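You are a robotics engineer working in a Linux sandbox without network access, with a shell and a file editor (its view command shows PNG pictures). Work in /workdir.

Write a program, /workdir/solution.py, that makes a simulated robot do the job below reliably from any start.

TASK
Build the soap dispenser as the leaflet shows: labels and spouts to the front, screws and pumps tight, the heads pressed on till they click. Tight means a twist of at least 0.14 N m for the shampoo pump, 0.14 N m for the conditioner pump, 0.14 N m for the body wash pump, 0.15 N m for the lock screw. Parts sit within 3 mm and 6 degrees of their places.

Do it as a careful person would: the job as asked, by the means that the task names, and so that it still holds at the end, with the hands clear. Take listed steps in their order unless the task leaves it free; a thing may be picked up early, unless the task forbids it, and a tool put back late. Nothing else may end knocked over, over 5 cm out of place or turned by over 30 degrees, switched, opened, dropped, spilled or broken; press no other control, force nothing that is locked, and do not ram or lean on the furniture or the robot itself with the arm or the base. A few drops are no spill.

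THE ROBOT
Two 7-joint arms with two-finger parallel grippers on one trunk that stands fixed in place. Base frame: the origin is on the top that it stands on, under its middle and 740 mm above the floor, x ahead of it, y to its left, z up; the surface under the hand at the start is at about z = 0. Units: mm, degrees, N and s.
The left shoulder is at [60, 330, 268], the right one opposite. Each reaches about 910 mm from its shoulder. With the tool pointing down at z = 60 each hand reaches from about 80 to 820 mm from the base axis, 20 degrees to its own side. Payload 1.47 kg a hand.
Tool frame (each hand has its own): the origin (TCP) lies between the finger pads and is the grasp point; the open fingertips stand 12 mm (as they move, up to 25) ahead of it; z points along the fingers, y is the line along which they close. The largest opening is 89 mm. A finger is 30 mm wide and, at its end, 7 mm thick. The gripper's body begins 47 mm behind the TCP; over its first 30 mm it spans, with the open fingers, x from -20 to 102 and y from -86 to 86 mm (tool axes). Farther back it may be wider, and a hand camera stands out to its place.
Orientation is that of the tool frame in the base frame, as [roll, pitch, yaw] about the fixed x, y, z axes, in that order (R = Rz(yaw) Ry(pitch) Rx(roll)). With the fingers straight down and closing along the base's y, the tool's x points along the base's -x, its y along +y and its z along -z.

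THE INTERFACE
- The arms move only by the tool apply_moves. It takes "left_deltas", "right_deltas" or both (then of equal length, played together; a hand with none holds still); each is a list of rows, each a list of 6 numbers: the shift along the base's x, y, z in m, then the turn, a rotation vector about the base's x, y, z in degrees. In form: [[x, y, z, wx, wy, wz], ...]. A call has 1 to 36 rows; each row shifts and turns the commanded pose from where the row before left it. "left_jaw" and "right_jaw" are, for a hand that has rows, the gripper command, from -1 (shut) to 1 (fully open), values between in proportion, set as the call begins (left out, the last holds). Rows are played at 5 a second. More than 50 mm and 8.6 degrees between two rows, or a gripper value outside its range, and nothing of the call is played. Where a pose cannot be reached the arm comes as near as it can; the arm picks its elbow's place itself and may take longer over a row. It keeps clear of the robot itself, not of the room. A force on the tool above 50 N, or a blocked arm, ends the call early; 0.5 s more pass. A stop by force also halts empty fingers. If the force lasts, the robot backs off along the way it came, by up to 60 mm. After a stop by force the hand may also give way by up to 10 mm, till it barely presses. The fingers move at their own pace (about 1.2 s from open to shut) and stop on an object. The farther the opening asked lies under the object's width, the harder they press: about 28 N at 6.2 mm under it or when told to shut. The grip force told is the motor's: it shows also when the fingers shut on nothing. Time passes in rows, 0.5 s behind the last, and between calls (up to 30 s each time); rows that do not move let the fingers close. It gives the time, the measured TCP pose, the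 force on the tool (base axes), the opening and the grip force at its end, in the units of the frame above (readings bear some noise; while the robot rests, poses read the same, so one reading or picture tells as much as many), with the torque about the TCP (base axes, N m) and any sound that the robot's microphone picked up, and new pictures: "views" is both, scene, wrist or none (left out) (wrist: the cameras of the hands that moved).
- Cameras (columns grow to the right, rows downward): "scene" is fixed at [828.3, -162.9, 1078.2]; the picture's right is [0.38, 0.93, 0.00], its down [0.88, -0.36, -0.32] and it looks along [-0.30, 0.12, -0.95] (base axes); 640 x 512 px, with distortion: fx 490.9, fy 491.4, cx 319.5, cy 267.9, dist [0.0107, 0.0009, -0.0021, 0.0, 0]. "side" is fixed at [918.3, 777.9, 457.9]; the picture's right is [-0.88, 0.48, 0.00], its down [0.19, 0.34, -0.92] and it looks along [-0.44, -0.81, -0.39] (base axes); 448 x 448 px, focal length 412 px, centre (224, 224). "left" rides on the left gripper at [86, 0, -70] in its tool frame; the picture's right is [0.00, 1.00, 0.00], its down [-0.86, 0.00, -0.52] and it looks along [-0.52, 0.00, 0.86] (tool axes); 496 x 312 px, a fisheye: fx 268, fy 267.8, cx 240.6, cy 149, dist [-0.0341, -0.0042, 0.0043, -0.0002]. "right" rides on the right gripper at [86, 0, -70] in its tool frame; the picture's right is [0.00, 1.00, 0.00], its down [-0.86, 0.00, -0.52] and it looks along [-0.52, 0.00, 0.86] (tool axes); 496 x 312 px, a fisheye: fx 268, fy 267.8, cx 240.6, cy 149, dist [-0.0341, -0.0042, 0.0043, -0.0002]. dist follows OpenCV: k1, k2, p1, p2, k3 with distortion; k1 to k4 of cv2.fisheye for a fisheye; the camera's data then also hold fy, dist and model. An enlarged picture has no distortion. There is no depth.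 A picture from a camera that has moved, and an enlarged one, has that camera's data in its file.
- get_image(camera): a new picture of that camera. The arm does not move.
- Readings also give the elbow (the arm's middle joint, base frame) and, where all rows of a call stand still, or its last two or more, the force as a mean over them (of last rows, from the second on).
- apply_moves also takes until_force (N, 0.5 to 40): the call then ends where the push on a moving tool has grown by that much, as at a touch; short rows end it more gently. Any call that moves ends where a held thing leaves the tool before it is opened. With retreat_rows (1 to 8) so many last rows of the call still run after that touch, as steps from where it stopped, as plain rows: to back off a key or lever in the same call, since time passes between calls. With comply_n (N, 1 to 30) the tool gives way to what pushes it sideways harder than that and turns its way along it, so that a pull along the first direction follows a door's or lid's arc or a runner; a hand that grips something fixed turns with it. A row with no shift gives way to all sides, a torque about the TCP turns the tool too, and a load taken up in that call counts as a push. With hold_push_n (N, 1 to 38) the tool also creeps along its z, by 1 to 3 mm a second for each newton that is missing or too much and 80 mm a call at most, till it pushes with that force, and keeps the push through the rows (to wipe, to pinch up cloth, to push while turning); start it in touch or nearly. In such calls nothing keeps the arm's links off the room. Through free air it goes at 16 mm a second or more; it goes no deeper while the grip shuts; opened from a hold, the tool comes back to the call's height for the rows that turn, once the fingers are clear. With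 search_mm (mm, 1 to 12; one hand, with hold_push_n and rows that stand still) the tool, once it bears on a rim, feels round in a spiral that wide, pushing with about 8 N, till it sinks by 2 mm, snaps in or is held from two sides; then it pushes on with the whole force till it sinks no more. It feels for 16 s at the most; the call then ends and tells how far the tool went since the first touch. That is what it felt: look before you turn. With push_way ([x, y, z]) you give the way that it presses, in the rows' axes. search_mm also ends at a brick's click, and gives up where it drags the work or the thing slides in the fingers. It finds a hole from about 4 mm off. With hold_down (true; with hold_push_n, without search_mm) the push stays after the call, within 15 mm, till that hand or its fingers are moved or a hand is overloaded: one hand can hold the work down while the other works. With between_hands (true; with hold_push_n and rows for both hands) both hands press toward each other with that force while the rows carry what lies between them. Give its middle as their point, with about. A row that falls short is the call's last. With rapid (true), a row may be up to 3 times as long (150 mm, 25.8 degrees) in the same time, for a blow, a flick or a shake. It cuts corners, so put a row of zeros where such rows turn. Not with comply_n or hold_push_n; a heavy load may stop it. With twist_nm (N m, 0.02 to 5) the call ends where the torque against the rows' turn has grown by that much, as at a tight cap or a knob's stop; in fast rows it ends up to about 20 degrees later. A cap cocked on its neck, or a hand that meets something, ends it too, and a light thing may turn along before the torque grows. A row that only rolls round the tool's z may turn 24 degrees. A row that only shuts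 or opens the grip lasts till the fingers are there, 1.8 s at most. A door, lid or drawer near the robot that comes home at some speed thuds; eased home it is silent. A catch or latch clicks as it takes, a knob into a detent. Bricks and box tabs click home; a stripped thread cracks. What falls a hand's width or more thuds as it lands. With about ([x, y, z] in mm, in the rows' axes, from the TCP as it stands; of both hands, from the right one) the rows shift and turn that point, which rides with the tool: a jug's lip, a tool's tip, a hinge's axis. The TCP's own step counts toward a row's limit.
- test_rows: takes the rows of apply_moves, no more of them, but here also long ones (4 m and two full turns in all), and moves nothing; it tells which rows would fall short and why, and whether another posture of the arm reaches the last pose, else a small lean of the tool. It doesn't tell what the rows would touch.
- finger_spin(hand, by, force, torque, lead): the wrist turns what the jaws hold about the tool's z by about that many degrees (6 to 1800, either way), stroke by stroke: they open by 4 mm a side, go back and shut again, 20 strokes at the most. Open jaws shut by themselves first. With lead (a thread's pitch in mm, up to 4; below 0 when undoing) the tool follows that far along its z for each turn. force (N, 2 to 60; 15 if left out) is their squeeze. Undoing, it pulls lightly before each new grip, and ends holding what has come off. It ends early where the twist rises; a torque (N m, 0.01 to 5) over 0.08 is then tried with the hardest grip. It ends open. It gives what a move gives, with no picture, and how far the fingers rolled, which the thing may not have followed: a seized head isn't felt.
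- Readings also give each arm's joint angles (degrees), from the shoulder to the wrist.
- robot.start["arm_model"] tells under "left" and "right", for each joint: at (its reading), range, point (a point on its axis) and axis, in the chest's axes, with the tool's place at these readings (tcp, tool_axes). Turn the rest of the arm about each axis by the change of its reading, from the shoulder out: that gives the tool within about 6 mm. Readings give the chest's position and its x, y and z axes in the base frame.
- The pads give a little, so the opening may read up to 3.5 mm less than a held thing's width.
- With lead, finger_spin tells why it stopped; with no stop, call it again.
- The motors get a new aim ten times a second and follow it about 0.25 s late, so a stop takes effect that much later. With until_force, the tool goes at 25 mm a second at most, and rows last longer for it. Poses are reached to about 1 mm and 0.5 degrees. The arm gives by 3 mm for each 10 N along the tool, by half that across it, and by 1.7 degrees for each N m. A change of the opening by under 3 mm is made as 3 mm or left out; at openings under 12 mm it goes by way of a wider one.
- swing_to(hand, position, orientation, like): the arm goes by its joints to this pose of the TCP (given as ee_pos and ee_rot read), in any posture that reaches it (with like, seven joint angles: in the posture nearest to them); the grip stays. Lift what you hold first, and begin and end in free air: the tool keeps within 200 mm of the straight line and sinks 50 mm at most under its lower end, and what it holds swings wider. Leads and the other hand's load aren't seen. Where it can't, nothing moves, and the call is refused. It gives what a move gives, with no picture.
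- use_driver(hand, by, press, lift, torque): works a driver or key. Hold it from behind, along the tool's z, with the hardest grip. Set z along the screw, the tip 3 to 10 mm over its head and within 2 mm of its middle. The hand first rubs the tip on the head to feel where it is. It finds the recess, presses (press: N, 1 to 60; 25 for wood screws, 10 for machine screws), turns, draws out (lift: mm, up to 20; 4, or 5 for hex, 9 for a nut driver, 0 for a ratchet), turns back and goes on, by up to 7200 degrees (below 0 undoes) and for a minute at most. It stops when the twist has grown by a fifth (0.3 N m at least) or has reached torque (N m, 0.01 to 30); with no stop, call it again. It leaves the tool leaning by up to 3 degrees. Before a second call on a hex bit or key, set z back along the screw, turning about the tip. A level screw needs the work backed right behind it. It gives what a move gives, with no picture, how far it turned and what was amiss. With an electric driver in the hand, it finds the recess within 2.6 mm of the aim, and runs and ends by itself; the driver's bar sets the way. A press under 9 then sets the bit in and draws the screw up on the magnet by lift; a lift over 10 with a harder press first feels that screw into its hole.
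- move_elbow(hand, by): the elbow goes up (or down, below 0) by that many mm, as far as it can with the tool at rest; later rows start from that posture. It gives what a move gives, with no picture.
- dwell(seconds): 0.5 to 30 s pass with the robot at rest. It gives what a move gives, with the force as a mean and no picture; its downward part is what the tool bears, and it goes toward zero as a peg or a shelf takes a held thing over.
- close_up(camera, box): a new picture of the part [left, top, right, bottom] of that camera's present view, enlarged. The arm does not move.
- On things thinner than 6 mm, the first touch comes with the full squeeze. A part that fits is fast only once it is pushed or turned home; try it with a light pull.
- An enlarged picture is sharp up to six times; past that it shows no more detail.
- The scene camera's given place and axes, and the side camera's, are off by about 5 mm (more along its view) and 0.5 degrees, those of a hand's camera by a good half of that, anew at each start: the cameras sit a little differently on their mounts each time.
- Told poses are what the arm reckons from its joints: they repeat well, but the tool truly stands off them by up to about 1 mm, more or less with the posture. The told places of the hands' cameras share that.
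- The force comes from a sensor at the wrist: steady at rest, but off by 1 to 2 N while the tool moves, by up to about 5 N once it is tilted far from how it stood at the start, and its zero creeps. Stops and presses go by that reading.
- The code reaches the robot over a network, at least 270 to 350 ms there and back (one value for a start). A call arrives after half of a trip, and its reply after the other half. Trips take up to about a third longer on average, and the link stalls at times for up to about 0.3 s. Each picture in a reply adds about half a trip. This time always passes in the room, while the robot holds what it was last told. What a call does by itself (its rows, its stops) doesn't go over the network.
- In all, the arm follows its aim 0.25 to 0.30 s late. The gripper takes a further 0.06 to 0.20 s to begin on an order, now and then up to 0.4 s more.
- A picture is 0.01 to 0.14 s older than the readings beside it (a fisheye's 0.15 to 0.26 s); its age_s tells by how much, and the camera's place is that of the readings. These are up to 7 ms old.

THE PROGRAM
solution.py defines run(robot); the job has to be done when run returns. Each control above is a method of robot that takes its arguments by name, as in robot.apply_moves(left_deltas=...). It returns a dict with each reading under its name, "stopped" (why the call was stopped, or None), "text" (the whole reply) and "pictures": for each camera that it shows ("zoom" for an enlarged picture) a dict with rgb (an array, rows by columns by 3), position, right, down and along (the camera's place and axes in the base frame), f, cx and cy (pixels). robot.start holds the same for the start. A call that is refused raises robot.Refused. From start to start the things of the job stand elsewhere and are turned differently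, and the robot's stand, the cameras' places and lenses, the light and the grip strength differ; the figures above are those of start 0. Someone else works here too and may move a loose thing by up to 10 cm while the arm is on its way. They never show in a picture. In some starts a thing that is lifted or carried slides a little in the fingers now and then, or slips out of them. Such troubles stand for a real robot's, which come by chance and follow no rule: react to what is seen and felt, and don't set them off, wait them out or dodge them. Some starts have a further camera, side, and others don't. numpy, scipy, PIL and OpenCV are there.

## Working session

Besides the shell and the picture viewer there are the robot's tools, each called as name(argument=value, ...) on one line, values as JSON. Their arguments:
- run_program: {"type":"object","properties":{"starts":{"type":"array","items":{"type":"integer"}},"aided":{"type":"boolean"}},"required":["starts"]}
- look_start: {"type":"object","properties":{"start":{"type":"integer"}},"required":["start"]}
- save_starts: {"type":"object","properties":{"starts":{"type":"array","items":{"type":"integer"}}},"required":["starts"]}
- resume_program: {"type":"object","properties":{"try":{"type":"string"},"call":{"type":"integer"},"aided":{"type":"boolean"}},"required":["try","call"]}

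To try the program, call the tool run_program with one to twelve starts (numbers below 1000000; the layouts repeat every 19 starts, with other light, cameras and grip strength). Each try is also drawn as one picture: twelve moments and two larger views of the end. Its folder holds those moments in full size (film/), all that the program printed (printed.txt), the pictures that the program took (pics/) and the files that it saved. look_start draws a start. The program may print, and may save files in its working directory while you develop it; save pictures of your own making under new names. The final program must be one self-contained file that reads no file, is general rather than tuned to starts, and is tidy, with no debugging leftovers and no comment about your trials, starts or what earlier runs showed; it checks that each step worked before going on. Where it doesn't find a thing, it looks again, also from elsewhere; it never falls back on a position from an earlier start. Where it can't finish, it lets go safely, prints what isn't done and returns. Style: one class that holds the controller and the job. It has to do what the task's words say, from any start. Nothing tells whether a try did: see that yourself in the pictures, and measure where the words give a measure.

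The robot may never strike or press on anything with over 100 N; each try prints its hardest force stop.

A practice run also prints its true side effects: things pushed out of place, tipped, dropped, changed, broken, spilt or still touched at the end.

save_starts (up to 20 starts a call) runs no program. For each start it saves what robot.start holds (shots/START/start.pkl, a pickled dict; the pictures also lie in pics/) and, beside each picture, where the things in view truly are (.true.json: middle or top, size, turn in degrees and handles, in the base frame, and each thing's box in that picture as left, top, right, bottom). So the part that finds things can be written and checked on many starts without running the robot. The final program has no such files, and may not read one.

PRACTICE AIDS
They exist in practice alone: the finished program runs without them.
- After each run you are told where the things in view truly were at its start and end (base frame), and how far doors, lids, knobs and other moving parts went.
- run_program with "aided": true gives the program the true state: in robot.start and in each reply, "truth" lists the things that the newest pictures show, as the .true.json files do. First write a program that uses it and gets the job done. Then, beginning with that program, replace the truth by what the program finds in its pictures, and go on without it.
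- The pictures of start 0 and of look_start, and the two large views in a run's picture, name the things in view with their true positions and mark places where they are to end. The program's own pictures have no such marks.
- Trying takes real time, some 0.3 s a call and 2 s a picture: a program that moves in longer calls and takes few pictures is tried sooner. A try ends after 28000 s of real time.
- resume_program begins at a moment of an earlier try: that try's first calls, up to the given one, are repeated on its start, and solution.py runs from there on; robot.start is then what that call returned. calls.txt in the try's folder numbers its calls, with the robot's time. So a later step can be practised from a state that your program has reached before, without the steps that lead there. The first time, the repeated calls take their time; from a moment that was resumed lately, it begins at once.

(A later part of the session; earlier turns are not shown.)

```bash
cd /workdir; cat dev/harness.py; cat dev/t10.py; cat dev/t9.py; cat dev/mock.py
```

```text
# ================= development harness (not part of the final program)
import pickle, time, traceback, base64, zlib, os
np.set_printoptions(suppress=True, precision=2, linewidth=170)
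def xyzw(p): return np.array([*p[:3,3],yaw_of(p),lean_of(p)])
def six(p): return np.array([*p[:3,3],*Rotation.from_matrix(p[:3,:3]).as_rotvec(degrees=True)])
def draw(view,items,gain=1.3,others=()):
    im=(255*(np.clip(view['rgb'][...,::-1],0,255)/255.)**(1/gain)).astype(np.uint8).copy()
    for model,pose in items:
        pts,px,n=visible_edges(view,model,pose,spacing(model),others)
        if not len(pts): continue
        o,t=nearest_edges(view,px,n,max(.45/grain(view,apply(pose,pts.mean(0))),1))
        for p,k in zip(px,t): cv2.circle(im,tuple(int(v) for v in p*16),14,(0,255,0) if k>.5 else(0,0,255),-1,cv2.LINE_AA,4)
    return im
def slim(v): return {k:x for k,x in v.items() if k not in('image','fields')}
T0=time.time(); LOG=[]; FITS=[]; COUNT=[0]; LOUD=[False]
def log(*a):
    line=f'[{COUNT[0]} {time.time()-T0:.0f}] '+' '.join(str(x) for x in a); LOG.append(line)
    if LOUD[0]: print(line)
    open('log.txt','a').write(line+'\n')
_fit=fit; PEND=[]; SAVE=[True]
def fit(views,model,pose,spans,others=(),step=1.0,pivot=None):
    r=_fit(views,model,pose,spans,others,step,pivot)
    PEND.append((views,model,pose,spans,others,step,pivot,r)); return r
def flush(tag,pose=None):
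    if not PEND: return
    views,model,start,spans,others,step,pivot,r=max(PEND,key=lambda p:p[7][1]) if pose is None else min(PEND,key=lambda p:np.abs(p[7][0]-pose).sum()); PEND.clear()
    k=len(FITS); FITS.append(dict(tag=tag,views=[slim(v) for v in views],model=[tuple(s) for s in model],start=start,spans=spans,others=[([tuple(s) for s in m],p) for m,p in others],step=step,pivot=pivot,pose=r[0],score=r[1],call=COUNT[0]))
    for v in FITS[-1]['views']: v['screens']=[([tuple(s) for s in m],p) for m,p in v['screens']]
    log(f'  fit{k}',tag,xyzw(r[0]),'d',six(inv(start)@r[0]),f'score {r[1]:.2f}')
    im=draw(views[-1],[(model,r[0])],others=others); cv2.putText(im,f'{k} c{COUNT[0]} {tag} {r[1]:.2f}',(3,14),0,.5,(0,255,255),1); cv2.imwrite(f'fit{k:03}.jpg',im)
class TimeUp(BaseException): pass
class Dev(Builder):
    truth={}
    def call(self,control,**a):
        COUNT[0]+=1
        if self.state['t']>self.cap: self.cap=1e9; raise TimeUp()
        r=Builder.call(self,control,**a)
        for t in r.get('truth') or []:
            old=self.truth.get(t['name']); self.truth[t['name']]=t
            if t['name']!='lock screw' and old and np.abs(np.array(old['centre'])-t['centre']).max()>0.5 and 'tray' not in t['name'] and 'towel' not in t['name'] and 'leaflet' not in t['name']: log('      TRUE',t['name'],t['centre'],t['yaw'],'tilt',t['tilt'])
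        sc=[(t['centre'],t['tilt']) for t in r.get('truth') or [] if t['name']=='lock screw']
        new=[x for x in sc if x not in self.truth.setdefault('screws',[])]
        if new: self.truth['screws']+=new; log('      TRUE screw',new)
        if control not in('get_image','close_up'):
            h='left' if any('left' in str(k) for k in list(a)+[a.get('hand')]) else 'right'
            opts={k:v for k,v in a.items() if 'deltas' not in k}
            extra={k:v for k,v in r.items() if k not in self.robot.start and k!='truth' and 'so far' not in k and 'mean force' not in k and 'joints allow' not in k and not k.startswith('stopped in') and not (control=='move_elbow' and 'out of reach' in k)}
            if control=='test_rows': log('   ',r['text'][:600].replace('\n',' / '))
            else: log('   ',h[0],control if control!='apply_moves' else len(a[h+'_deltas']),opts or '',f"t{r['t']:.0f}",xyzw(self.reading(h))[:3],f'y{tool_yaw(self.reading(h)):.0f} l{180-lean_of(self.reading(h)):.1f}','F',np.array(r[h+'_wrist_force']),'T',np.array(r[h+'_torque']),'gap',r[h+'_finger_gap'],r[h+'_gripper_force'],'J',[round(j) for j in r[h+'_joint angles']],(r['stopped'] or '')[:18],extra or '')
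            if control not in('apply_moves','test_rows','move_elbow') or (r['stopped'] and 'as much as was asked' not in r['stopped']): log('      TEXT',' / '.join(l for l in r['text'].split('\n') if not l.startswith(('left_','right_','chest','t:','left joints','right joints')))[:500])
        return r
    def note(self,what,*a):
        if what=='calibrated': log('mount',a[0],six(a[1]),'stand',xyzw(a[2]),np.round(a[3],2)); PEND.clear()
        elif what=='find':
            f=sorted(a[1],key=lambda x:-x[1]); log('find',a[0],xyzw(f[0][0]),np.array([x[1] for x in f[:4]])); PEND.clear()
        elif what in('inspect','examined'):
            p,x=a[-2:]; log(what,xyzw(p@shift(z=12*(what=='inspect'))),round(x,2)); flush(what,p)
        elif what=='plan':
            name,(hand,hold),take,cost,start,goal,aside=a; t=start@hold.pose
            log('PLAN',name,hand,f'w{hold.width} take {take:.1f} lean {180-lean_of(t):.0f} wound {wrist_turn(hand,t):.0f} cost {cost:.1f}','ASIDE '+str(xyzw(goal)) if aside else '')
        elif what=='shove': log('SHOVE',a[:3],[xyzw(p) for p in a[3:] if p is not None])
        else: log(what,*[six(x) if getattr(x,'shape',0)==(4,4) else x for x in a])
        if what=='FAILED':
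            try: self.snap('failed',self.places['stand'][:3,3] if 'stand' in self.places else (500,0),250)
            except Exception as e: log('snap',e)
    def measure(self,views,name,spans):
        PEND.clear(); r=Builder.measure(self,views,name,spans); flush(name); return r
    def check_load(self,view,widely):
        PEND.clear(); Builder.check_load(self,view,widely); flush('held '+self.load.name,self.tools[self.load.hand]@self.load.grip)
    def face_front(self,name):
        Builder.face_front(self,name); flush('label'); log('front',xyzw(self.places[name]))
    cap=1e9
    def attempt(self,step,lost):
        log('STEP',step.what,f"t{self.state['t']:.0f}"); return Builder.attempt(self,step,lost)
    def only(self,*words):
        all_=list(Builder.steps(self)); self.steps=lambda:[s for s in all_ if any(w in s.what for w in words)]; self.build(); del self.steps
    def layout(self):
        t=[t for t in self.robot.start['truth'] if t['name']=='dispenser stand'][0]['centre']
        return min(STANDS,key=lambda k:np.linalg.norm(np.array(STANDS[k])-t[:2]))
    def snap(self,tag,centre,half=130):
        v=self.look('scene',((Solid(2*half,2*half,1,0,half),),shift(*centre[:2])),margin=0); cv2.imwrite(f'snap_{COUNT[0]}_{tag}.jpg',np.clip(v['rgb'][...,::-1],0,255).astype(np.uint8)); return v
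def guarded(f):
    def run(robot):
        try: f(robot)
        except TimeUp: log('TIME UP'); print('time up')
        except Exception: log(traceback.format_exc()); print(traceback.format_exc()[-900:])
        finally: pickle.dump(FITS,open('fits.pkl','wb'))
    return run
STANDS={0: [496.0, 10.0], 1: [492.0, 5.0], 2: [488.0, -3.0], 3: [449.0, 70.0], 4: [460.0, 23.0], 5: [478.0, -14.0], 6: [537.0, -1.0], 7: [503.0, -38.0], 8: [484.0, 55.0], 9: [561.0, 32.0], 10: [557.0, -82.0], 11: [539.0, 96.0], 12: [528.0, 6.0], 13: [551.0, 50.0], 14: [423.0, -34.0], 15: [525.0, -105.0], 16: [536.0, 51.0], 17: [537.0, 77.0], 18: [558.0, -124.0]}
HANDLING['key']=Handling(17.5,(0,0,100),(0,180),0,180,42,2)
class Also(tuple):
    def __contains__(self,x): return x=='key' or tuple.__contains__(self,x)
class T10(Dev):
    rack=False
    def tyaw(self,hand):
        c=[t for t in self.state.get('truth') or [] if t['name']=='lock screw']
        if not c: return None
        t=min(c,key=lambda t:np.linalg.norm(np.array(t['centre'][:2])-self.tools[hand][:2,3]))
        st=[x['yaw'] for x in self.state['truth'] if x['name'] in('bottle yoke',)]
        return t['yaw']
    def quiet(self,hand,rows,**o):
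        r=Builder.call(self,'apply_moves',**{hand+'_deltas':rows},**o); COUNT[0]+=1; self.tools[hand]=self.reading(hand)
        return (round(tool_yaw(self.reading(hand)),1),self.tyaw(hand),r[hand+'_torque'][2],'S' if r['stopped'] else '')
    def regrip(self,hand,spin=0):
        self.jaws(hand,16); self.move(hand,shift(*self.spot)@downward(bearing(hand,self.tools[hand])+spin),rest=1); self.jaws(hand,0)
    def set_screw(self,name):
        if not self.load and name not in self.places: self.find_screws()
        seat=min((shift(side*POST_X,0,SCREW_SET-POST_TOP) for side in(-1,1)),key=lambda seat:apart(self.pose_of('yoke')@seat,shift(*shoulder('left'))))
        self.mount(name,seat,'yoke')
    def wring(self,hand,left,first):
        firm=Dev.wring(self,hand,left,first); log('WRUNG',firm,self.tyaw(hand))
        if firm and not hasattr(self,'spot'):
            self.spot=self.tools[hand][:3,3].copy(); q=lambda d,n=1,**o:self.quiet(hand,[[0,0,0,0,0,d]]*n,**o)
            self.regrip(hand,40); log('FAST again',q(-20,5),q(0)); self.regrip(hand,40); log('SLOW slip',q(-2,30),q(0))
            self.regrip(hand,-20); log('UNDO',q(0),[q(2) for _ in range(10)],[q(5) for _ in range(6)])
            self.regrip(hand,40); log('REDO',q(0),[q(-5) for _ in range(4)],[q(-2) for _ in range(20)])
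            self.regrip(hand,-20); log('UNDO stop',q(0),[(t,q(1,12,twist_nm=t)) for t in(.16,.12,.08)],q(6,5))
            self.regrip(hand,40); log('REDO stop',q(0),[(t,q(-2,30,twist_nm=t)) for t in(.07,.1,.13,.16)])
            self.regrip(hand,0); firm=Dev.wring(self,hand,0,False); log('WRUNG',firm,self.tyaw(hand))
        return firm
    def check_load(self,view,widely):
        global SCREWS
        old=SCREWS; SCREWS=Also(old)
        try: Dev.check_load(self,view,widely)
        finally: SCREWS=old
    def drive(self):
        name=SCREWS[0]; pose=self.pose_of(name); seat=inv(pose)@flat(*pose[:3,3]+[0,0,21],bearing('left',pose))
        if not self.load:
            p=self.plan('key',turned(pose@seat,180))
            if p[4]: log('key out of reach'); return
            self.take('key',name,seat)
        hand=self.load.hand; goal=self.align(3)
        self.reach(hand,shift(z=8)@goal,step=3); log('BEFORE KEY',self.tyaw(hand),self.held()[1][:3,3],[(t['name'],t['centre'],t['tilt']) for t in self.state.get('truth',[]) if t['name'] in('lock screw','hex key')])
        self.call('use_driver',hand=hand,by=360,press=10,lift=5,torque=.26); self.tools[hand]=self.reading(hand); log('AFTER KEY',self.tyaw(hand),'tip z',self.held()[1][2,3])
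        q=lambda d,n=1,**o:self.quiet(hand,[[0,0,0,0,0,d]]*n,**o)
        log('KEY steps',q(0),[q(-2,twist_nm=.3) for _ in range(8)],q(3),q(0))
        self.rise(hand,15,step=3); origin=self.load.origin
        self.load=self.load._replace(target='pump tray',place=inv(self.places['pump tray'])@origin); self.rack=True
        ok=self.peck_in(self.align(40),25); log('KEY back',ok)
        if ok: self.lower(hand,self.tool_for(origin),3,step=4,beyond=1); self.places['key']=origin; self.let_go()
    def expect(self,views,name,spans):
        if not(self.rack and name=='stand'): Dev.expect(self,views,name,spans)
    def rack_head(self,colour,mode):
        self.rack=True; name,pump=f'{colour} head',f'{colour} pump'
        if name not in self.mounted:
            self.places[pump]=flat(*self.places[pump][:3,3],yaw_of(self.places['pump tray']))
            self.fetch(name,pump,flat(0,0,STEM_TOP-SOCKET,-90)); self.clicked=False; self.insert(SOCKET); hand=self.load.hand; z=self.tool_for(self.destination())[2,3]
            if mode==0: self.press(hand,30)
            if mode==1: self.move(hand,shift(z=-34)@self.tools[hand],step=3,until_force=28)
            if mode==2: self.press(hand,8)
            log('PRESSED mode',mode,self.clicked,round(self.tools[hand][2,3]-z,1))
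            self.confirm(self.release(),name)
        for force in(32,40):
            if not self.clicked: self.press_top(name,force)
        log('HEAD',mode,self.clicked)
    def steps(self):
        for s in Dev.steps(self):
            if any(w in s.what for w in('finding','flask','yoke','first screw')): yield s
        yield Step(6.5,'key','key',self.drive)
        for k,c in enumerate(COLOURS): yield Step(8,c+' head',c+' head',partial(self.rack_head,c,(k+self.turnno)%3))
    def build(self):
        steps=list(self.steps()); bad=[]
        while steps:
            step=min((s for s in steps if s.stage==steps[0].stage),key=lambda s:s.stage<6 and self.hemmed_in(s.part)); steps.remove(step)
            try: ok=self.attempt(step,False)
            except Exception: log(traceback.format_exc()); ok=False
            if not ok:
                bad.append(step.what)
                if step.stage==1: break
                try: self.clear()
                except Exception: log(traceback.format_exc())
                if self.load: break
                if step.stage<6.5: steps=[s for s in steps if s.stage==8]
        self.clear(); print('BAD',bad); log('END',bad)
@guarded
def run(robot):
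    global ATTEMPTS
    ATTEMPTS=2; b=T10(robot); b.turnno=b.layout(); log('LAYOUT',b.layout()); b.cap=1080; b.build()
class T9(Dev):
    lastleft=99; probe=True; fallback=False
    def wring(self,hand,left,first):
        if not first and left>2.5 and left>self.lastleft-1: self.fallback=True; log('WRING STALLED')
        self.lastleft=left
        if self.fallback and left>1:
            self.call('finger_spin',hand=hand,by=1150,lead=min(left/3,1),force=60,torque=.2); self.tools[hand]=self.reading(hand); return False
        firm=Dev.wring(self,hand,left,first)
        if firm and self.probe:
            self.probe=False; out=[]
            def stroke(way,t,n=5):
                self.jaws(hand,20); self.move(hand,shift(*self.tools[hand][:3,3])@downward(bearing(hand,self.tools[hand])),rest=0); self.jaws(hand,0)
                y=tool_yaw(self.tools[hand]); z=self.state[hand+'_torque'][2]
                ok=self.play(hand,[(0,0,0,0,0,4*way)]*n,twist_nm=t); out.append((way,t,'free' if ok else 'STOP',round(wrap(tool_yaw(self.tools[hand])-y)),round(self.state[hand+'_torque'][2]-z,2)))
            for t in(.2,.23,.27): stroke(-1,t,8)
            for t in(.1,.15,.19): stroke(1,t,8)
            log('LADDER',out)
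            self.jaws(hand,20); self.move(hand,shift(*self.tools[hand][:3,3])@downward(bearing(hand,self.tools[hand])),rest=0)
            firm=Dev.wring(self,hand,0,False)
        return firm
    def build(self,skip=()):
        steps=[s for s in self.steps() if not any(w in s.what for w in skip)]; bad=[]
        while steps:
            step=min((s for s in steps if s.stage==steps[0].stage),key=lambda s:self.hemmed_in(s.part)); steps.remove(step)
            try: ok=self.attempt(step,False)
            except Exception: log(traceback.format_exc()); ok=False
            if not ok:
                bad.append(step.what)
                if step.stage==1 or step.stage==5: break
                try: self.clear()
                except Exception: log(traceback.format_exc())
                if self.load: break
                w=step.what.split()
                if 'screw' in step.what: steps=[s for s in steps if ' '.join(w[-2:]) not in s.what]
                if 'pump' in step.what: steps=[s for s in steps if w[-2]+' head' not in s.what]
                if 'flask' in step.what: steps=[s for s in steps if w[-2]+' ' not in s.what]
        self.clear(); print('BAD',bad,[s.what for s in steps]); log('END',bad)
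@guarded
def run(robot):
    b=T9(robot); log('LAYOUT',b.layout()); b.cap=2100; b.build()
    b.snap('end',b.places['stand'][:3,3])
exec(open('/workdir/dev/s3.py').read().split("if __name__")[0])
LY={2:(-5,-124,0),18:(1,-126,180),8:(-3,-91,180),14:(29,-91,15),15:(-23,-99,85),3:(30,-159,120)}
def true_screws(s,A):
    out=[]
    for x in truth(s)['lock screw']:
        if x['tilt']>45:
            a=LY[s]; out.append(A@flat(a[0],a[1],4 if a[1]>-140 else 0,a[2])@LYING["screw"])
        else: out.append(shift(*x['centre'][:2],4))
    if len(out)<2: out.append(A@shift(-2,-108,4))
    return out
class Refused(Exception): pass
class Mock:
    Refused=Refused
    def __init__(self,s):
        self.start=pickle.load(open(f'/workdir/shots/{s}/start.pkl','rb')); self.st=dict(self.start); self.t=0; self.calls=0; self.pics=0; self.low=(99,)
        self.T={}
        for h in SIDES:
            p=shift(*self.st[h+'_ee_pos']); p[:3,:3]=Rotation.from_euler('xyz',self.st[h+'_ee_rot'],degrees=True).as_matrix(); self.T[h]=p
        self.j7={h:self.st[h+'_joint angles'][6] for h in SIDES}; self.maxj=0; self.jw=''; self.far=0
    def reply(self,stopped=None):
        r=dict(self.st); self.calls+=1
        for h,p in self.T.items():
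            r[h+'_ee_pos']=p[:3,3].tolist(); r[h+'_ee_rot']=Rotation.from_matrix(p[:3,:3]).as_euler('xyz',degrees=True).tolist()
            r[h+'_joint angles']=POSTURE[:6]+[self.j7[h]]; r[h+'_elbow']=shoulder(h)+[0,0,200]
        r['stopped']=stopped; r['t']=self.t; return r
    def apply_moves(self,**a):
        for h in SIDES:
            if h+'_deltas' in a:
                rows=np.array(a[h+'_deltas']); assert len(rows)<=36; self.t+=len(rows)*.2+.9
                assert np.linalg.norm(rows[:,:3],axis=1).max()<=.05 and np.linalg.norm(rows[:,3:],axis=1).max()<=(24 if not rows[:,3:5].any() else 8.6),rows
                if h+'_jaw' in a:
                    g=44.5*(a[h+'_jaw']+1); self.st[h+'_finger_gap']=g if g>1 else self.b.lasthold.width; self.st[h+'_gripper_force']=0 if g>1 else 28
                b=self.b; skip=b.touching
                R=relief(b.world(skip),0); gp=surface(gripper(round(self.st[h+'_finger_gap'])))
                if a.get('until_force',0)>=18: rows=rows[:3]
                if a.get('until_force',0)==3 and 'tighten' in b.what: rows=rows[:-5]
                ab=self.T[h][:3,3]+a['about'] if 'about' in a else None
                for r in rows:
                    p=self.T[h]; c=p[:3,3] if ab is None else ab; q=shift(*(c+1000*r[:3]))@turn(*r[3:])@shift(*-c)@p
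                    self.j7[h]+=SIDES[h]*wrap(wrist_turn(h,q)-wrist_turn(h,p)); self.T[h]=q; self.maxj=max(self.maxj,abs(self.j7[h])); self.jw=b.what if abs(self.j7[h])==self.maxj else self.jw
                    if 'until_force' in a: self.t+=max(0,np.linalg.norm(r[:3])*1000/25-.2)
                    self.low=min(self.low,(round(headroom(R,apply(q,gp)).min(),1),b.what,self.calls))
                    d=np.linalg.norm(arm_line(h,q)[0]-shoulder(h))
                    if d>642: print('   stretch',round(d),b.what,q[:3,3].round())
                    self.far=max(self.far,d)
        r=self.reply('torque' if 'twist_nm' in a and self.calls%5==0 or a.get('until_force',0)>=18 else None)
        if a.get('until_force',0)>=28: r['heard']='snap'
        return r
    def finger_spin(self,hand,by,lead,**a):
        self.T[hand]=shift(z=-3*lead)@self.T[hand]; self.t+=65; return self.reply('the torque asked' if lead<.3 or lead>2 else None)
    def move_elbow(self,**a): return self.reply()
    def dwell(self,**a): return self.reply()
    def use_driver(self,**a): self.t+=30; return self.reply()
def fit(views,model,pose,*a,**k): return pose,np.float64(.9)
def refine(views,model,pose,*a,**k): return pose
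def agreement(*a,**k): return .9
def dark_spots(views,area,near,reach,others,tint): return np.array([apply(p,[0,0,12]) for p in B.TS if p[2,3]<50]+[[500,300,17.]])
def fit_screw(views,spot,others):
    p=min(B.TS,key=lambda p:apart(p@shift(z=12),spot)); return p,np.float64(.8 if apart(p@shift(z=12),spot)<16 else .2)
def shows_label(view,pose): return not differ(pose,B.TP[B.touching],5,10)
def colour_share(*a): return 1.
def in_sight(view,points,others=()): return np.ones(len(points),bool)
def search(views,part,area,tint,keep):
    n=[k for k in PARTS if PARTS[k].model==part.model and PARTS[k].colour==part.colour][0]; p=B.TP[n]
    return [p@inv(part.posture)] if upright(p)==upright(part.posture) else [shift(1,1)]
class MB(Builder):
    touching=None; what=''; drops={}
    def look(self,*a,**k): self.robot.pics+=1; self.robot.t+=.6; return {}
    def survey(self):
        self.overview(); self.places.update(self.TP)
        for hand in SIDES:
            stand=self.places['stand']
            for spin,height in((-115,175),(-40,215),(40,165),(115,190)): self.look_from(hand,bearing(hand,stand)+spin,40,height,STAND,stand,10)
    def find(self,views,name,part,area):
        Builder.find(self,views,name,part,area); p=self.TP[name]
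        return p,np.float64(.8 if upright(p)==upright(part.posture) else .3)
    def face_front(self,name): self.touching=name; Builder.face_front(self,name)
    def take(self,name,*a):
        self.touching=name; Builder.take(self,name,*a)
        if name in SCREWS: self.TS=[p for p in self.TS if apart(p,self.load.origin)>5]
        if name in self.drops:
            self.TP[name]=self.drops.pop(name)(self,name); self.robot.st[self.load.hand+'_finger_gap']=0.; self.rise(self.load.hand,10)
    def set_down(self,place):
        name=self.load.name; Builder.set_down(self,place); self.TP[name]=place
        if name in SCREWS: self.TS.append(place)
    def tighten(self,name,*a): self.touching=name; self.lasthold=holds(kind_of(name))[0]; Builder.tighten(self,name,*a)
    def peck(self,hand,goal,spot,lift):
        r=Builder.peck(self,hand,goal,spot,lift); return r+12 if spot[1]==5.5 else r+8*('head' in self.load.name)
    def attempt(self,st,lost): self.what=st.what; return Builder.attempt(self,st,lost)
    def shove(self,name): self.touching=name; self.pre=self.places[name]; Builder.shove(self,name)
    def note(self,w,*a):
        if w=='shove':
            cost,hand,gap,st,en=a
            if cost<np.inf: d=en[:3,3]-st[:3,3]; d*=1-4/np.linalg.norm(d); self.TS=[shift(*d)@p if apart(p,self.pre)<3 else p for p in self.TS]; self.plans.append(f'SHOVE{hand[0]}{180-lean_of(st):.0f}g{gap}d{np.linalg.norm(d):.0f}/{cost:.1f}')
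        if w=='plan':
            name,(hand,hold),take,cost,start,goal,aside=a; self.lasthold=hold
            tool=start@hold.pose
            self.plans.append(f"{''.join(x[0] for x in name.split()) if ' ' in name else name[:2]}:{hand[0]}{180-lean_of(tool):.0f}/{take:.1f}+{cost:.1f}"+('*' if aside else '')+(f'@{goal[:2,3].round()}w{hold.width}' if aside else ''))
rng=np.random.default_rng(int(os.environ.get('SEED',0)))
def fallen(b,name):
    R=relief(b.world(name),2)
    while True:
        x,y=b.places['stand'][:2,3]+rng.uniform(-1,1,2)*(150,330); z=4*b.on_tray((x,y,0)); p=flat(x,y,z,rng.uniform(0,360))@LYING[kind_of(name)]
        if x>b.places['stand'][0,3]-110 and ground(R,apply(p,surface(model_of(name)))).max()<=z+.5: b.plans.append(f'DROP{x:.0f},{y:.0f},{heading(p[:,2]):.0f}/9'); return p
if __name__=='__main__':
  for s in map(int,sys.argv[1:]):
    t=time.time(); r=Mock(s); B=b=MB(r); r.b=b; b.drops={n:fallen for n in os.environ.get('DROP','').split(',') if n}; b.plans=[]; b.TP=true_places(s); b.TS=true_screws(s,b.TP['pump tray'])
    import io,contextlib; o=io.StringIO()
    with contextlib.redirect_stdout(o): b.build()
    L=list(dict.fromkeys(l[:90] for l in o.getvalue().split('\n') if l and 'is built' not in l)); print(s,*L[:3],f't{r.t:.0f} calls{r.calls} pics{r.pics} j7 {r.maxj:.0f} {r.jw[-12:]} far{r.far:.0f} low {r.low[0]:.1f} {r.low[1][4:]}',f'',' '.join(p for p in b.plans[6:] if 'SHOVE' in p or sum(map(float,p.split('/')[1].split('*')[0].split('+')))>3),flush=True)
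```

View /tmp/m.jpg

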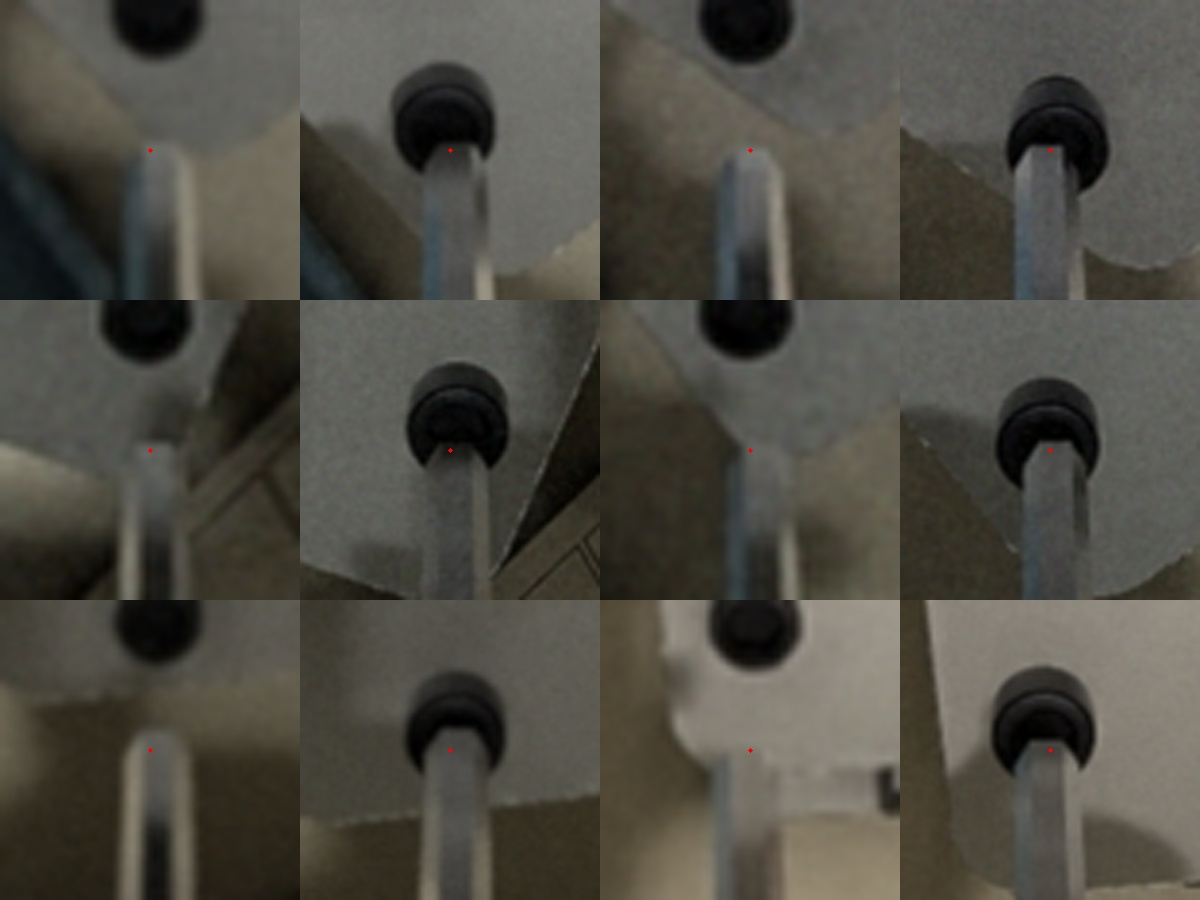

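```bash
cd /workdir; cat src/b_vision.py | sed -n 1,260p
```

```text
# ---------------------------------------------------------------- solid models

# An upright prism with a rounded rectangle as its outline. Its kind is "body", "hole" or
# "mark" (an outline on a top).
Solid = namedtuple("Solid", "width depth radius low high x y kind", defaults=(0.0, 0.0, "body"))


def rod(diameter, low, high, x=0.0, y=0.0, kind="body"):
    return Solid(diameter, diameter, diameter / 2, low, high, x, y, kind)


@lru_cache(maxsize=None)
def outline(solid, step):
    """Points round a solid's outline, about step apart, and their outward normals."""
    points, normals = [], []
    half = np.array([solid.width, solid.depth]) / 2 - solid.radius
    corners = half * np.array([[1, 1], [-1, 1], [-1, -1], [1, -1]])
    for k in range(4):
        count = max(1, round(solid.radius * math.pi / 2 / step))
        angles = (k + (np.arange(count) + 0.5) / count) * math.pi / 2
        arc = np.stack([np.cos(angles), np.sin(angles)], 1)
        points.append(corners[k] + solid.radius * arc)
        normals.append(arc)
        side = corners[(k + 1) % 4] - corners[k]
        count = round(np.linalg.norm(side) / step)
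        points.append(corners[k] + np.outer((np.arange(count) + 0.5) / max(count, 1), side))
        facing = np.array([math.cos((k + 1) * math.pi / 2), math.sin((k + 1) * math.pi / 2)])
        points[-1] = points[-1] + solid.radius * facing
        normals.append(np.tile(facing, (count, 1)))
    return np.vstack(points) + [solid.x, solid.y], np.vstack(normals)


@lru_cache(maxsize=None)
def surface(model):
    """Points all over a model."""
    points = []
    for solid in model:
        if solid.kind == "body":
            rim, middle = outline(solid, 4.0)[0], np.array([solid.x, solid.y])
            rings = [(rim, z) for z in np.linspace(solid.low, solid.high, math.ceil((solid.high - solid.low) / 12) + 1)]
            rings += [(middle + share * (rim[::2] - middle), z) for share in (0.3, 0.65) for z in (solid.low, solid.high)]
            points += [np.column_stack([ring, np.full(len(ring), z)]) for ring, z in rings]
    return np.vstack(points)


def extent(solid, directions):
    """How far a solid's outline extends along each of these level directions."""
    half = np.array([solid.width, solid.depth]) / 2 - solid.radius
    return np.abs(directions) @ half + solid.radius + directions @ [solid.x, solid.y]


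def widened(solid, by):
    return solid._replace(width=solid.width + 2 * by, depth=solid.depth + 2 * by, radius=max(solid.radius + by, 0.1))


def grown(model, by):
    return tuple(widened(solid, by)._replace(low=solid.low - by, high=solid.high + by) for solid in model)


MAP = (1800, 3200)  # cells of half a mm, from the base forward and to both sides


def cells(points):
    return np.round(2 * points[:, :2] + [0, MAP[1] / 2]).astype(np.int32)


def relief(things, margin):
    """A map of how high the things (models and poses) reach, each widened by a margin."""
    blocks = []
    for model, pose in things:
        for solid in model:
            solid = widened(solid, margin if solid.kind == "body" else -margin)
            if solid.kind != "mark" and min(solid.width, solid.depth) > 1:
                rim = outline(solid, 2.0)[0]
                points = apply(pose, np.vstack([np.insert(rim, 2, z, 1) for z in (solid.low, solid.high)]))
                low, high = points[:, 2].min(), points[:, 2].max()
                blocks.append((high, high if solid.kind == "body" else low, cv2.convexHull(cells(points)[:, ::-1])))
    heights = np.zeros(MAP, np.float32)
    for _, level, hull in sorted(blocks, key=lambda block: block[0]):
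        cv2.fillConvexPoly(heights, hull, level)
    return heights


def ground(heights, points):
    """The heights of a relief under points."""
    return heights[tuple(np.clip(cells(points), 0, np.array(MAP) - 1).T)]


def headroom(heights, points):
    return points[:, 2] - ground(heights, points)


COMPASS = np.array([[math.cos(k * math.pi / 8), math.sin(k * math.pi / 8)] for k in range(16)])
FACES = np.vstack([np.column_stack([COMPASS, np.zeros(16)]), [[0, 0, 1], [0, 0, -1]]])


@lru_cache(maxsize=None)
def reaches(solid):
    """How far a solid extends toward each of the faces."""
    return np.append(extent(solid, COMPASS), [solid.high, -solid.low])


def hidden(model, points, eye):
    """Which points the model's solids hide from the eye (all in the model's frame)."""
    start, rate = points @ FACES.T, (eye - points) @ FACES.T
    nearest = np.minimum(start.min(0, initial=np.inf), FACES @ eye)
    model = [solid for solid in model if (nearest < reaches(solid) + 0.25).all()]
    rate = np.where(np.abs(rate) < 1e-9, 1e-9, rate)

    def passage(solid, growth):
        cross = (reaches(solid) + growth - start) / rate
        return np.where(rate < 0, cross, 0).max(1, initial=0), np.where(rate > 0, cross, 1).min(1, initial=1)

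    holes = [passage(solid, 0.25) for solid in model if solid.kind == "hole"]
    result = np.zeros(len(points), bool)
    for solid in model:
        if solid.kind == "body":
            enter, leave = passage(solid, -0.35)
            result |= np.all([enter < leave, *((first > enter) | (last < leave) for first, last in holes)], 0)
    return result


def contour(model, eye, step):
    """Points on the model's edges, their tangents, and whether the eye sees them."""
    points, tangents = [], []
    for solid in model:
        rim, normals = outline(solid, step)
        for z in {solid.high, solid.low}:
            points.append(np.column_stack([rim, np.full(len(rim), z)]))
            tangents.append(np.column_stack([-normals[:, 1], normals[:, 0], np.zeros(len(rim))]))
        if solid.kind == "body" and solid.high - solid.low > 5:
            angles = np.radians(np.arange(0.5, 360))
            round_ = np.stack([np.cos(angles), np.sin(angles)], 1)
            facing = round_ @ eye[:2] - extent(solid, round_) > 0
            half = np.array([solid.width, solid.depth]) / 2 - solid.radius
            count = round((solid.high - solid.low) / step)
            heights = solid.low + (np.arange(count) + 0.5) / max(count, 1) * (solid.high - solid.low)
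            for normal in round_[facing != np.roll(facing, 1)]:
                foot = np.sign(normal) * half + solid.radius * normal + [solid.x, solid.y]
                points.append(np.column_stack([np.tile(foot, (count, 1)), heights]))
                tangents.append(np.tile([0.0, 0.0, 1.0], (count, 1)))
    points = np.vstack(points)
    return points, np.vstack(tangents), ~hidden(model, points, eye)


# ---------------------------------------------------------------- pictures

def camera_pose(picture):
    pose = np.eye(4)
    pose[:3] = np.column_stack([picture[k] for k in ("right", "down", "along", "position")])
    pose[:3, :3] = Rotation.from_matrix(pose[:3, :3]).as_matrix()
    return pose


def make_view(picture, mount, screens=()):
    """A picture with its camera's pose, corrected by mount. Screens: (model, pose) in its way."""
    told = camera_pose(picture)
    image = cv2.GaussianBlur(picture["rgb"].astype(np.float32), (0, 0), 0.9)
    noise = float(np.quantile(np.sqrt((np.diff(image, axis=1) ** 2).mean(2)), 0.4))
    return dict(picture, told=told, pose=told @ mount, image=image, noise=noise, screens=list(screens), fields={})


def shrunk(picture, factor):
    """An enlarged picture with fewer pixels, and so with less noise."""
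    if factor >= 1:
        return picture
    rgb = cv2.resize(picture["rgb"].astype(np.float32), None, fx=factor, fy=factor, interpolation=cv2.INTER_AREA)
    return dict(picture, rgb=rgb, f=picture["f"] * factor, fy=picture.get("fy", picture["f"]) * factor,
                **{key: (picture[key] + 0.5) * factor - 0.5 for key in ("cx", "cy")})


def project(view, points, pose=None):
    local = apply(inv(view["pose"] if pose is None else pose), points)
    x, y, z = local[..., 0], local[..., 1], local[..., 2]
    if view.get("model") == "fisheye":
        radius = np.hypot(x, y) + 1e-9
        angle = np.arctan2(radius, z)
        scale = angle * np.polyval(np.append(view["dist"][::-1], 1), angle ** 2) / radius
        x, y = x * scale, y * scale
    else:
        x, y = x / np.maximum(z, 1e-3), y / np.maximum(z, 1e-3)
        if view.get("model") == "radial":
            k1, k2, p1, p2, k3 = view["dist"]
            r2 = x * x + y * y
            gain = 1 + r2 * (k1 + r2 * (k2 + r2 * k3))
            x, y = (x * gain + 2 * p1 * x * y + p2 * (r2 + 2 * x * x),
                    y * gain + 2 * p2 * x * y + p1 * (r2 + 2 * y * y))
    return np.stack([view["cx"] + view["f"] * x, view["cy"] + view.get("fy", view["f"]) * y], -1)


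def sample(image, pixels):
    pixels = np.asarray(pixels, np.float32)
    grid = pixels.reshape(len(pixels), -1, 2)
    values = cv2.remap(image, grid, None, cv2.INTER_LINEAR, borderMode=cv2.BORDER_REPLICATE)
    return values.reshape(pixels.shape[:-1] + image.shape[2:])


def in_sight(view, points, others=()):
    pixels = project(view, points)
    seen = ((pixels > 3) & (pixels < np.array(view["image"].shape[1::-1]) - 4)).all(-1)
    for model, pose in view["screens"] + list(others):
        back = inv(pose)
        seen[seen] = ~hidden(model, apply(back, points[seen]), apply(back, view["pose"][:3, 3]))
    return seen


def grain(view, point):
    """The size of a pixel at a point, in mm."""
    return 0.1 / max(np.linalg.norm(np.diff(project(view, [point, point + 0.1 * view["pose"][:3, 0]]), axis=0)), 1e-3)


def visible_edges(view, model, pose, step, others=()):
    """The model's edge points that a view shows, with their pixels and normals in the picture."""
    points, tangents, seen = contour(model, apply(inv(pose), view["pose"][:3, 3]), step)
    seen[seen] = in_sight(view, apply(pose, points[seen]), others)
    points, tangents = points[seen], tangents[seen]
    pixels = project(view, apply(pose, points))
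    along = project(view, apply(pose, points + 0.1 * tangents)) - pixels
    along /= np.linalg.norm(along, axis=1, keepdims=True) + 1e-9
    return points, pixels, along[:, ::-1] * [1, -1]


def edge_field(image, blur):
    """Thin edges as a blurred field of doubled normal angles: about 1 long on a clear edge."""
    light = np.log(image + 14.0)
    gx, gy = (cv2.Sobel(light, cv2.CV_32F, dx, 1 - dx, scale=0.125) for dx in (1, 0))
    xx, yy, xy = (gx * gx).mean(2), (gy * gy).mean(2), (gx * gy).mean(2)
    power = xx + yy
    angle = 0.5 * np.arctan2(2 * xy, xx - yy)
    rows, columns = np.indices(power.shape, np.float32)
    ridge = np.ones(power.shape, bool)
    for way in (1, -1):
        ridge &= power >= cv2.remap(power, columns + way * np.cos(angle), rows + way * np.sin(angle), cv2.INTER_LINEAR)
    field = np.dstack([xx - yy, 2 * xy]) * (ridge / (power + 0.02 ** 2))[..., None]
    field = cv2.GaussianBlur(field.astype(np.float32), (0, 0), blur) * (2.5 * blur)
    return field / np.maximum(np.linalg.norm(field, axis=2, keepdims=True), 1)


def doubled(normals):
    return np.stack([normals[..., 0] ** 2 - normals[..., 1] ** 2, 2 * normals[..., 0] * normals[..., 1]], -1)


def nearest_edges(view, pixels, normals, window):
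    """For each pixel the offset along its normal to the best edge within window, and its trust."""
    offsets = np.arange(-math.ceil(window) - 2, math.ceil(window) + 2.1, 0.5)
    line = pixels[:, None] + offsets[None, :, None] * normals[:, None]
    sideways = normals[:, None, ::-1] * [1.2, -1.2]
    profile = sum(sample(view["image"], line + k * sideways) for k in (-1, 0, 1)) / 3
    slope = np.sqrt(((profile[:, 2:] - profile[:, :-2]) ** 2).mean(2))
    faint = 0.02 * (profile[:, 2:-2].mean(2) + 14.0) + view["noise"]
    peak = (slope[:, 1:-1] >= slope[:, 2:]) & (slope[:, 1:-1] > slope[:, :-2])
    trust = peak * slope[:, 1:-1] ** 2 / (slope[:, 1:-1] ** 2 + faint ** 2)
    best = np.argmax(trust * np.exp(-(offsets[2:-2] / window) ** 2), axis=1)
    index = np.arange(len(best))
    before, at, after = (slope[index, best + k] for k in range(3))
    found = offsets[2:-2][best] + 0.25 * np.clip((after - before) / (2 * at - before - after + 1e-6), -1, 1)
    return found, trust[index, best] * (np.abs(found) <= window)
```

```bash
cd /workdir; cat src/b_vision.py | sed -n 260,380p; ls runs | tail -30
```

```text
def stepped(pose, pivot, step):
    """A pose after a step (a shift and a rotation vector) in the pivot's frame."""
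    return pivot @ nudge(step) @ inv(pivot) @ pose


def motion(view, points, pose, pivot):
    """How the pixels of model points move with six small steps of the model."""
    base = project(view, apply(pose, points))
    after = [project(view, apply(stepped(pose, pivot, step), points)) for step in 0.01 * np.eye(6)]
    return (np.stack(after, -1) - base[..., None]) / 0.01


def spacing(model):
    """A step between edge points that suits the model's size."""
    size = max(max(s.width, s.depth, s.high - s.low) for s in model)
    return float(np.clip(size / 50, 0.6, 2.5))


def edge_terms(view, model, pose, pivot, window, others):
    """Linear equations (rows, offsets, weights) that draw a model onto the edges of one view."""
    points, pixels, normals = visible_edges(view, model, pose, spacing(model), others)
    if len(points) < 5:
        return np.zeros((0, 6)), np.zeros(0), np.zeros(0)
    size = grain(view, apply(pose, points.mean(0)))
    window = max(window / size, 1.5)
    offsets, trust = nearest_edges(view, pixels, normals, window)
    rows = np.einsum("ni,nij->nj", normals, motion(view, points, pose, pivot))
    return rows, offsets, trust / (1 + (offsets / (0.4 * window)) ** 2)


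def agreement(views, model, pose, others=(), window=0.45):
    """The share of the model's visible edges that the views bear out."""
    trusts = [np.zeros(5)]
    for view in views:
        points, pixels, normals = visible_edges(view, model, pose, spacing(model), others)
        if len(points):
            near = max(window / grain(view, apply(pose, points.mean(0))), 1.0)
            trusts.append(nearest_edges(view, pixels, normals, near)[1])
    return float(np.concatenate(trusts).mean())


def refine(views, model, pose, pivot, slack, others=(), windows=(1.5, 1.0, 0.7, 0.5, 0.4, 0.4)):
    """Draws a pose onto the nearest edges. Slack: how free each of its six steps is, 0 for fixed."""
    slack = np.asarray(slack, float)
    total = np.zeros(6)
    for window in windows:
        terms = [edge_terms(view, model, pose, pivot, window, others) for view in views]
        rows, offsets, weights = (np.concatenate(part) for part in zip(*terms))
        rows = rows * slack
        normal = rows.T @ (rows * 0.2 * weights[:, None]) + np.eye(6)
        step = np.linalg.solve(normal, rows.T @ (0.2 * weights * offsets) - total)
        total += step
        pose = stepped(pose, pivot, step * slack)
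    return pose


def scan(views, model, pose, pivot, spans, step, others):
    """Tries a lattice of small steps (spans: six half widths) from a pose; gives the best three."""
    lever = np.abs(apply(inv(pivot) @ pose, surface(model))).max()
    pitches = np.array([step] * 3 + [math.degrees(1.5 * step / lever)] * 3)
    axes = [pitch * np.arange(-count, count + 1) for pitch, count in zip(pitches, np.floor(spans / pitches + 0.3))]
    lattice = np.stack(np.meshgrid(*axes, indexing="ij"), -1).reshape(-1, 6).astype(np.float32)
    scores = np.zeros(len(lattice))
    for view in views:
        points, pixels, normals = visible_edges(view, model, pose, spacing(model), others)
        if len(points) < 5:
            continue
        every = slice(None, None, 1 + len(points) // 250)
        blur = round(max(0.6 * step / grain(view, apply(pose, points.mean(0))), 1.0), 1)
        if blur not in view["fields"]:
            view["fields"][blur] = edge_field(view["image"], blur)
        moves = motion(view, points[every], pose, pivot).astype(np.float32)
        for first in range(0, len(lattice), 4000):
            tried = pixels[every] + np.tensordot(lattice[first:first + 4000], moves, (1, 2))
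            values = sample(view["fields"][blur], tried) * doubled(normals[every])
            scores[first:first + 4000] += np.maximum(values.sum(2), 0).sum(1) * every.step
    poses = []
    while len(poses) < 3 and scores.max() >= 0:
        best = lattice[np.argmax(scores)]
        poses.append(stepped(pose, pivot, best))
        scores[(np.abs(lattice - best) <= 2.5 * pitches).all(1)] = -1
    return poses


def fit(views, model, pose, spans, others=(), step=1.0, pivot=None):
    """The pose near this one that suits the views best, and their agreement with it.

    The spans bound the six steps, which are taken about the pivot or else in a level frame.
    """
    pivot = flat(*pose[:3, 3], yaw_of(pose)) if pivot is None else pivot
    poses = [refine(views, model, start, pivot, spans, others, (1.2 * step, 0.8 * step, 0.6, 0.4, 0.4))
             for start in scan(views, model, pose, pivot, spans, step, others)]
    return best_of((each, agreement(views, model, each, others)) for each in poses)


def best_of(fits):
    return max(fits, key=lambda each: each[1])


def calibrate(sightings):
    """Finds a camera's mount, and the level poses of things that stand on the table.

    A sighting is a model and a list of views, each with the model's pose as that view shows it.
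    """
    marks = [(index, view, visible_edges(view, model, pose, 8.0)[0], pose)
             for index, (model, seen) in enumerate(sightings) for view, pose in seen]

    def unpack(values):
        return nudge(values[:6]), [flat(x, y, 0, yaw) for x, y, yaw in values[6:].reshape(-1, 3)]

    def errors(values):
        mount, poses = unpack(values)
        offsets = [(project(view, apply(poses[index], points), view["told"] @ mount)
                    - project(view, apply(pose, points))).ravel() / math.sqrt(len(points))
                   for index, view, points, pose in marks]
        return np.concatenate([*offsets, values[:6] * [0.03, 0.03, 0.02, 0.3, 0.3, 0.3]])

    starts = [(*seen[0][1][:2, 3], yaw_of(seen[0][1])) for _, seen in sightings]
    return unpack(least_squares(errors, np.append(np.zeros(6), starts)).x)
016_start113
016_start95
016_start96
016_start97
016_start98
017_start0
018_start135
018_start136
018_start139
018_start140
018_start141
018_start142
018_start143
018_start147
018_start148
018_start149
018_start150
018_start151
019_start152
019_start153
019_start156
019_start157
019_start158
019_start159
019_start161
019_start163
019_start164
019_start165
019_start168
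019_start169
```

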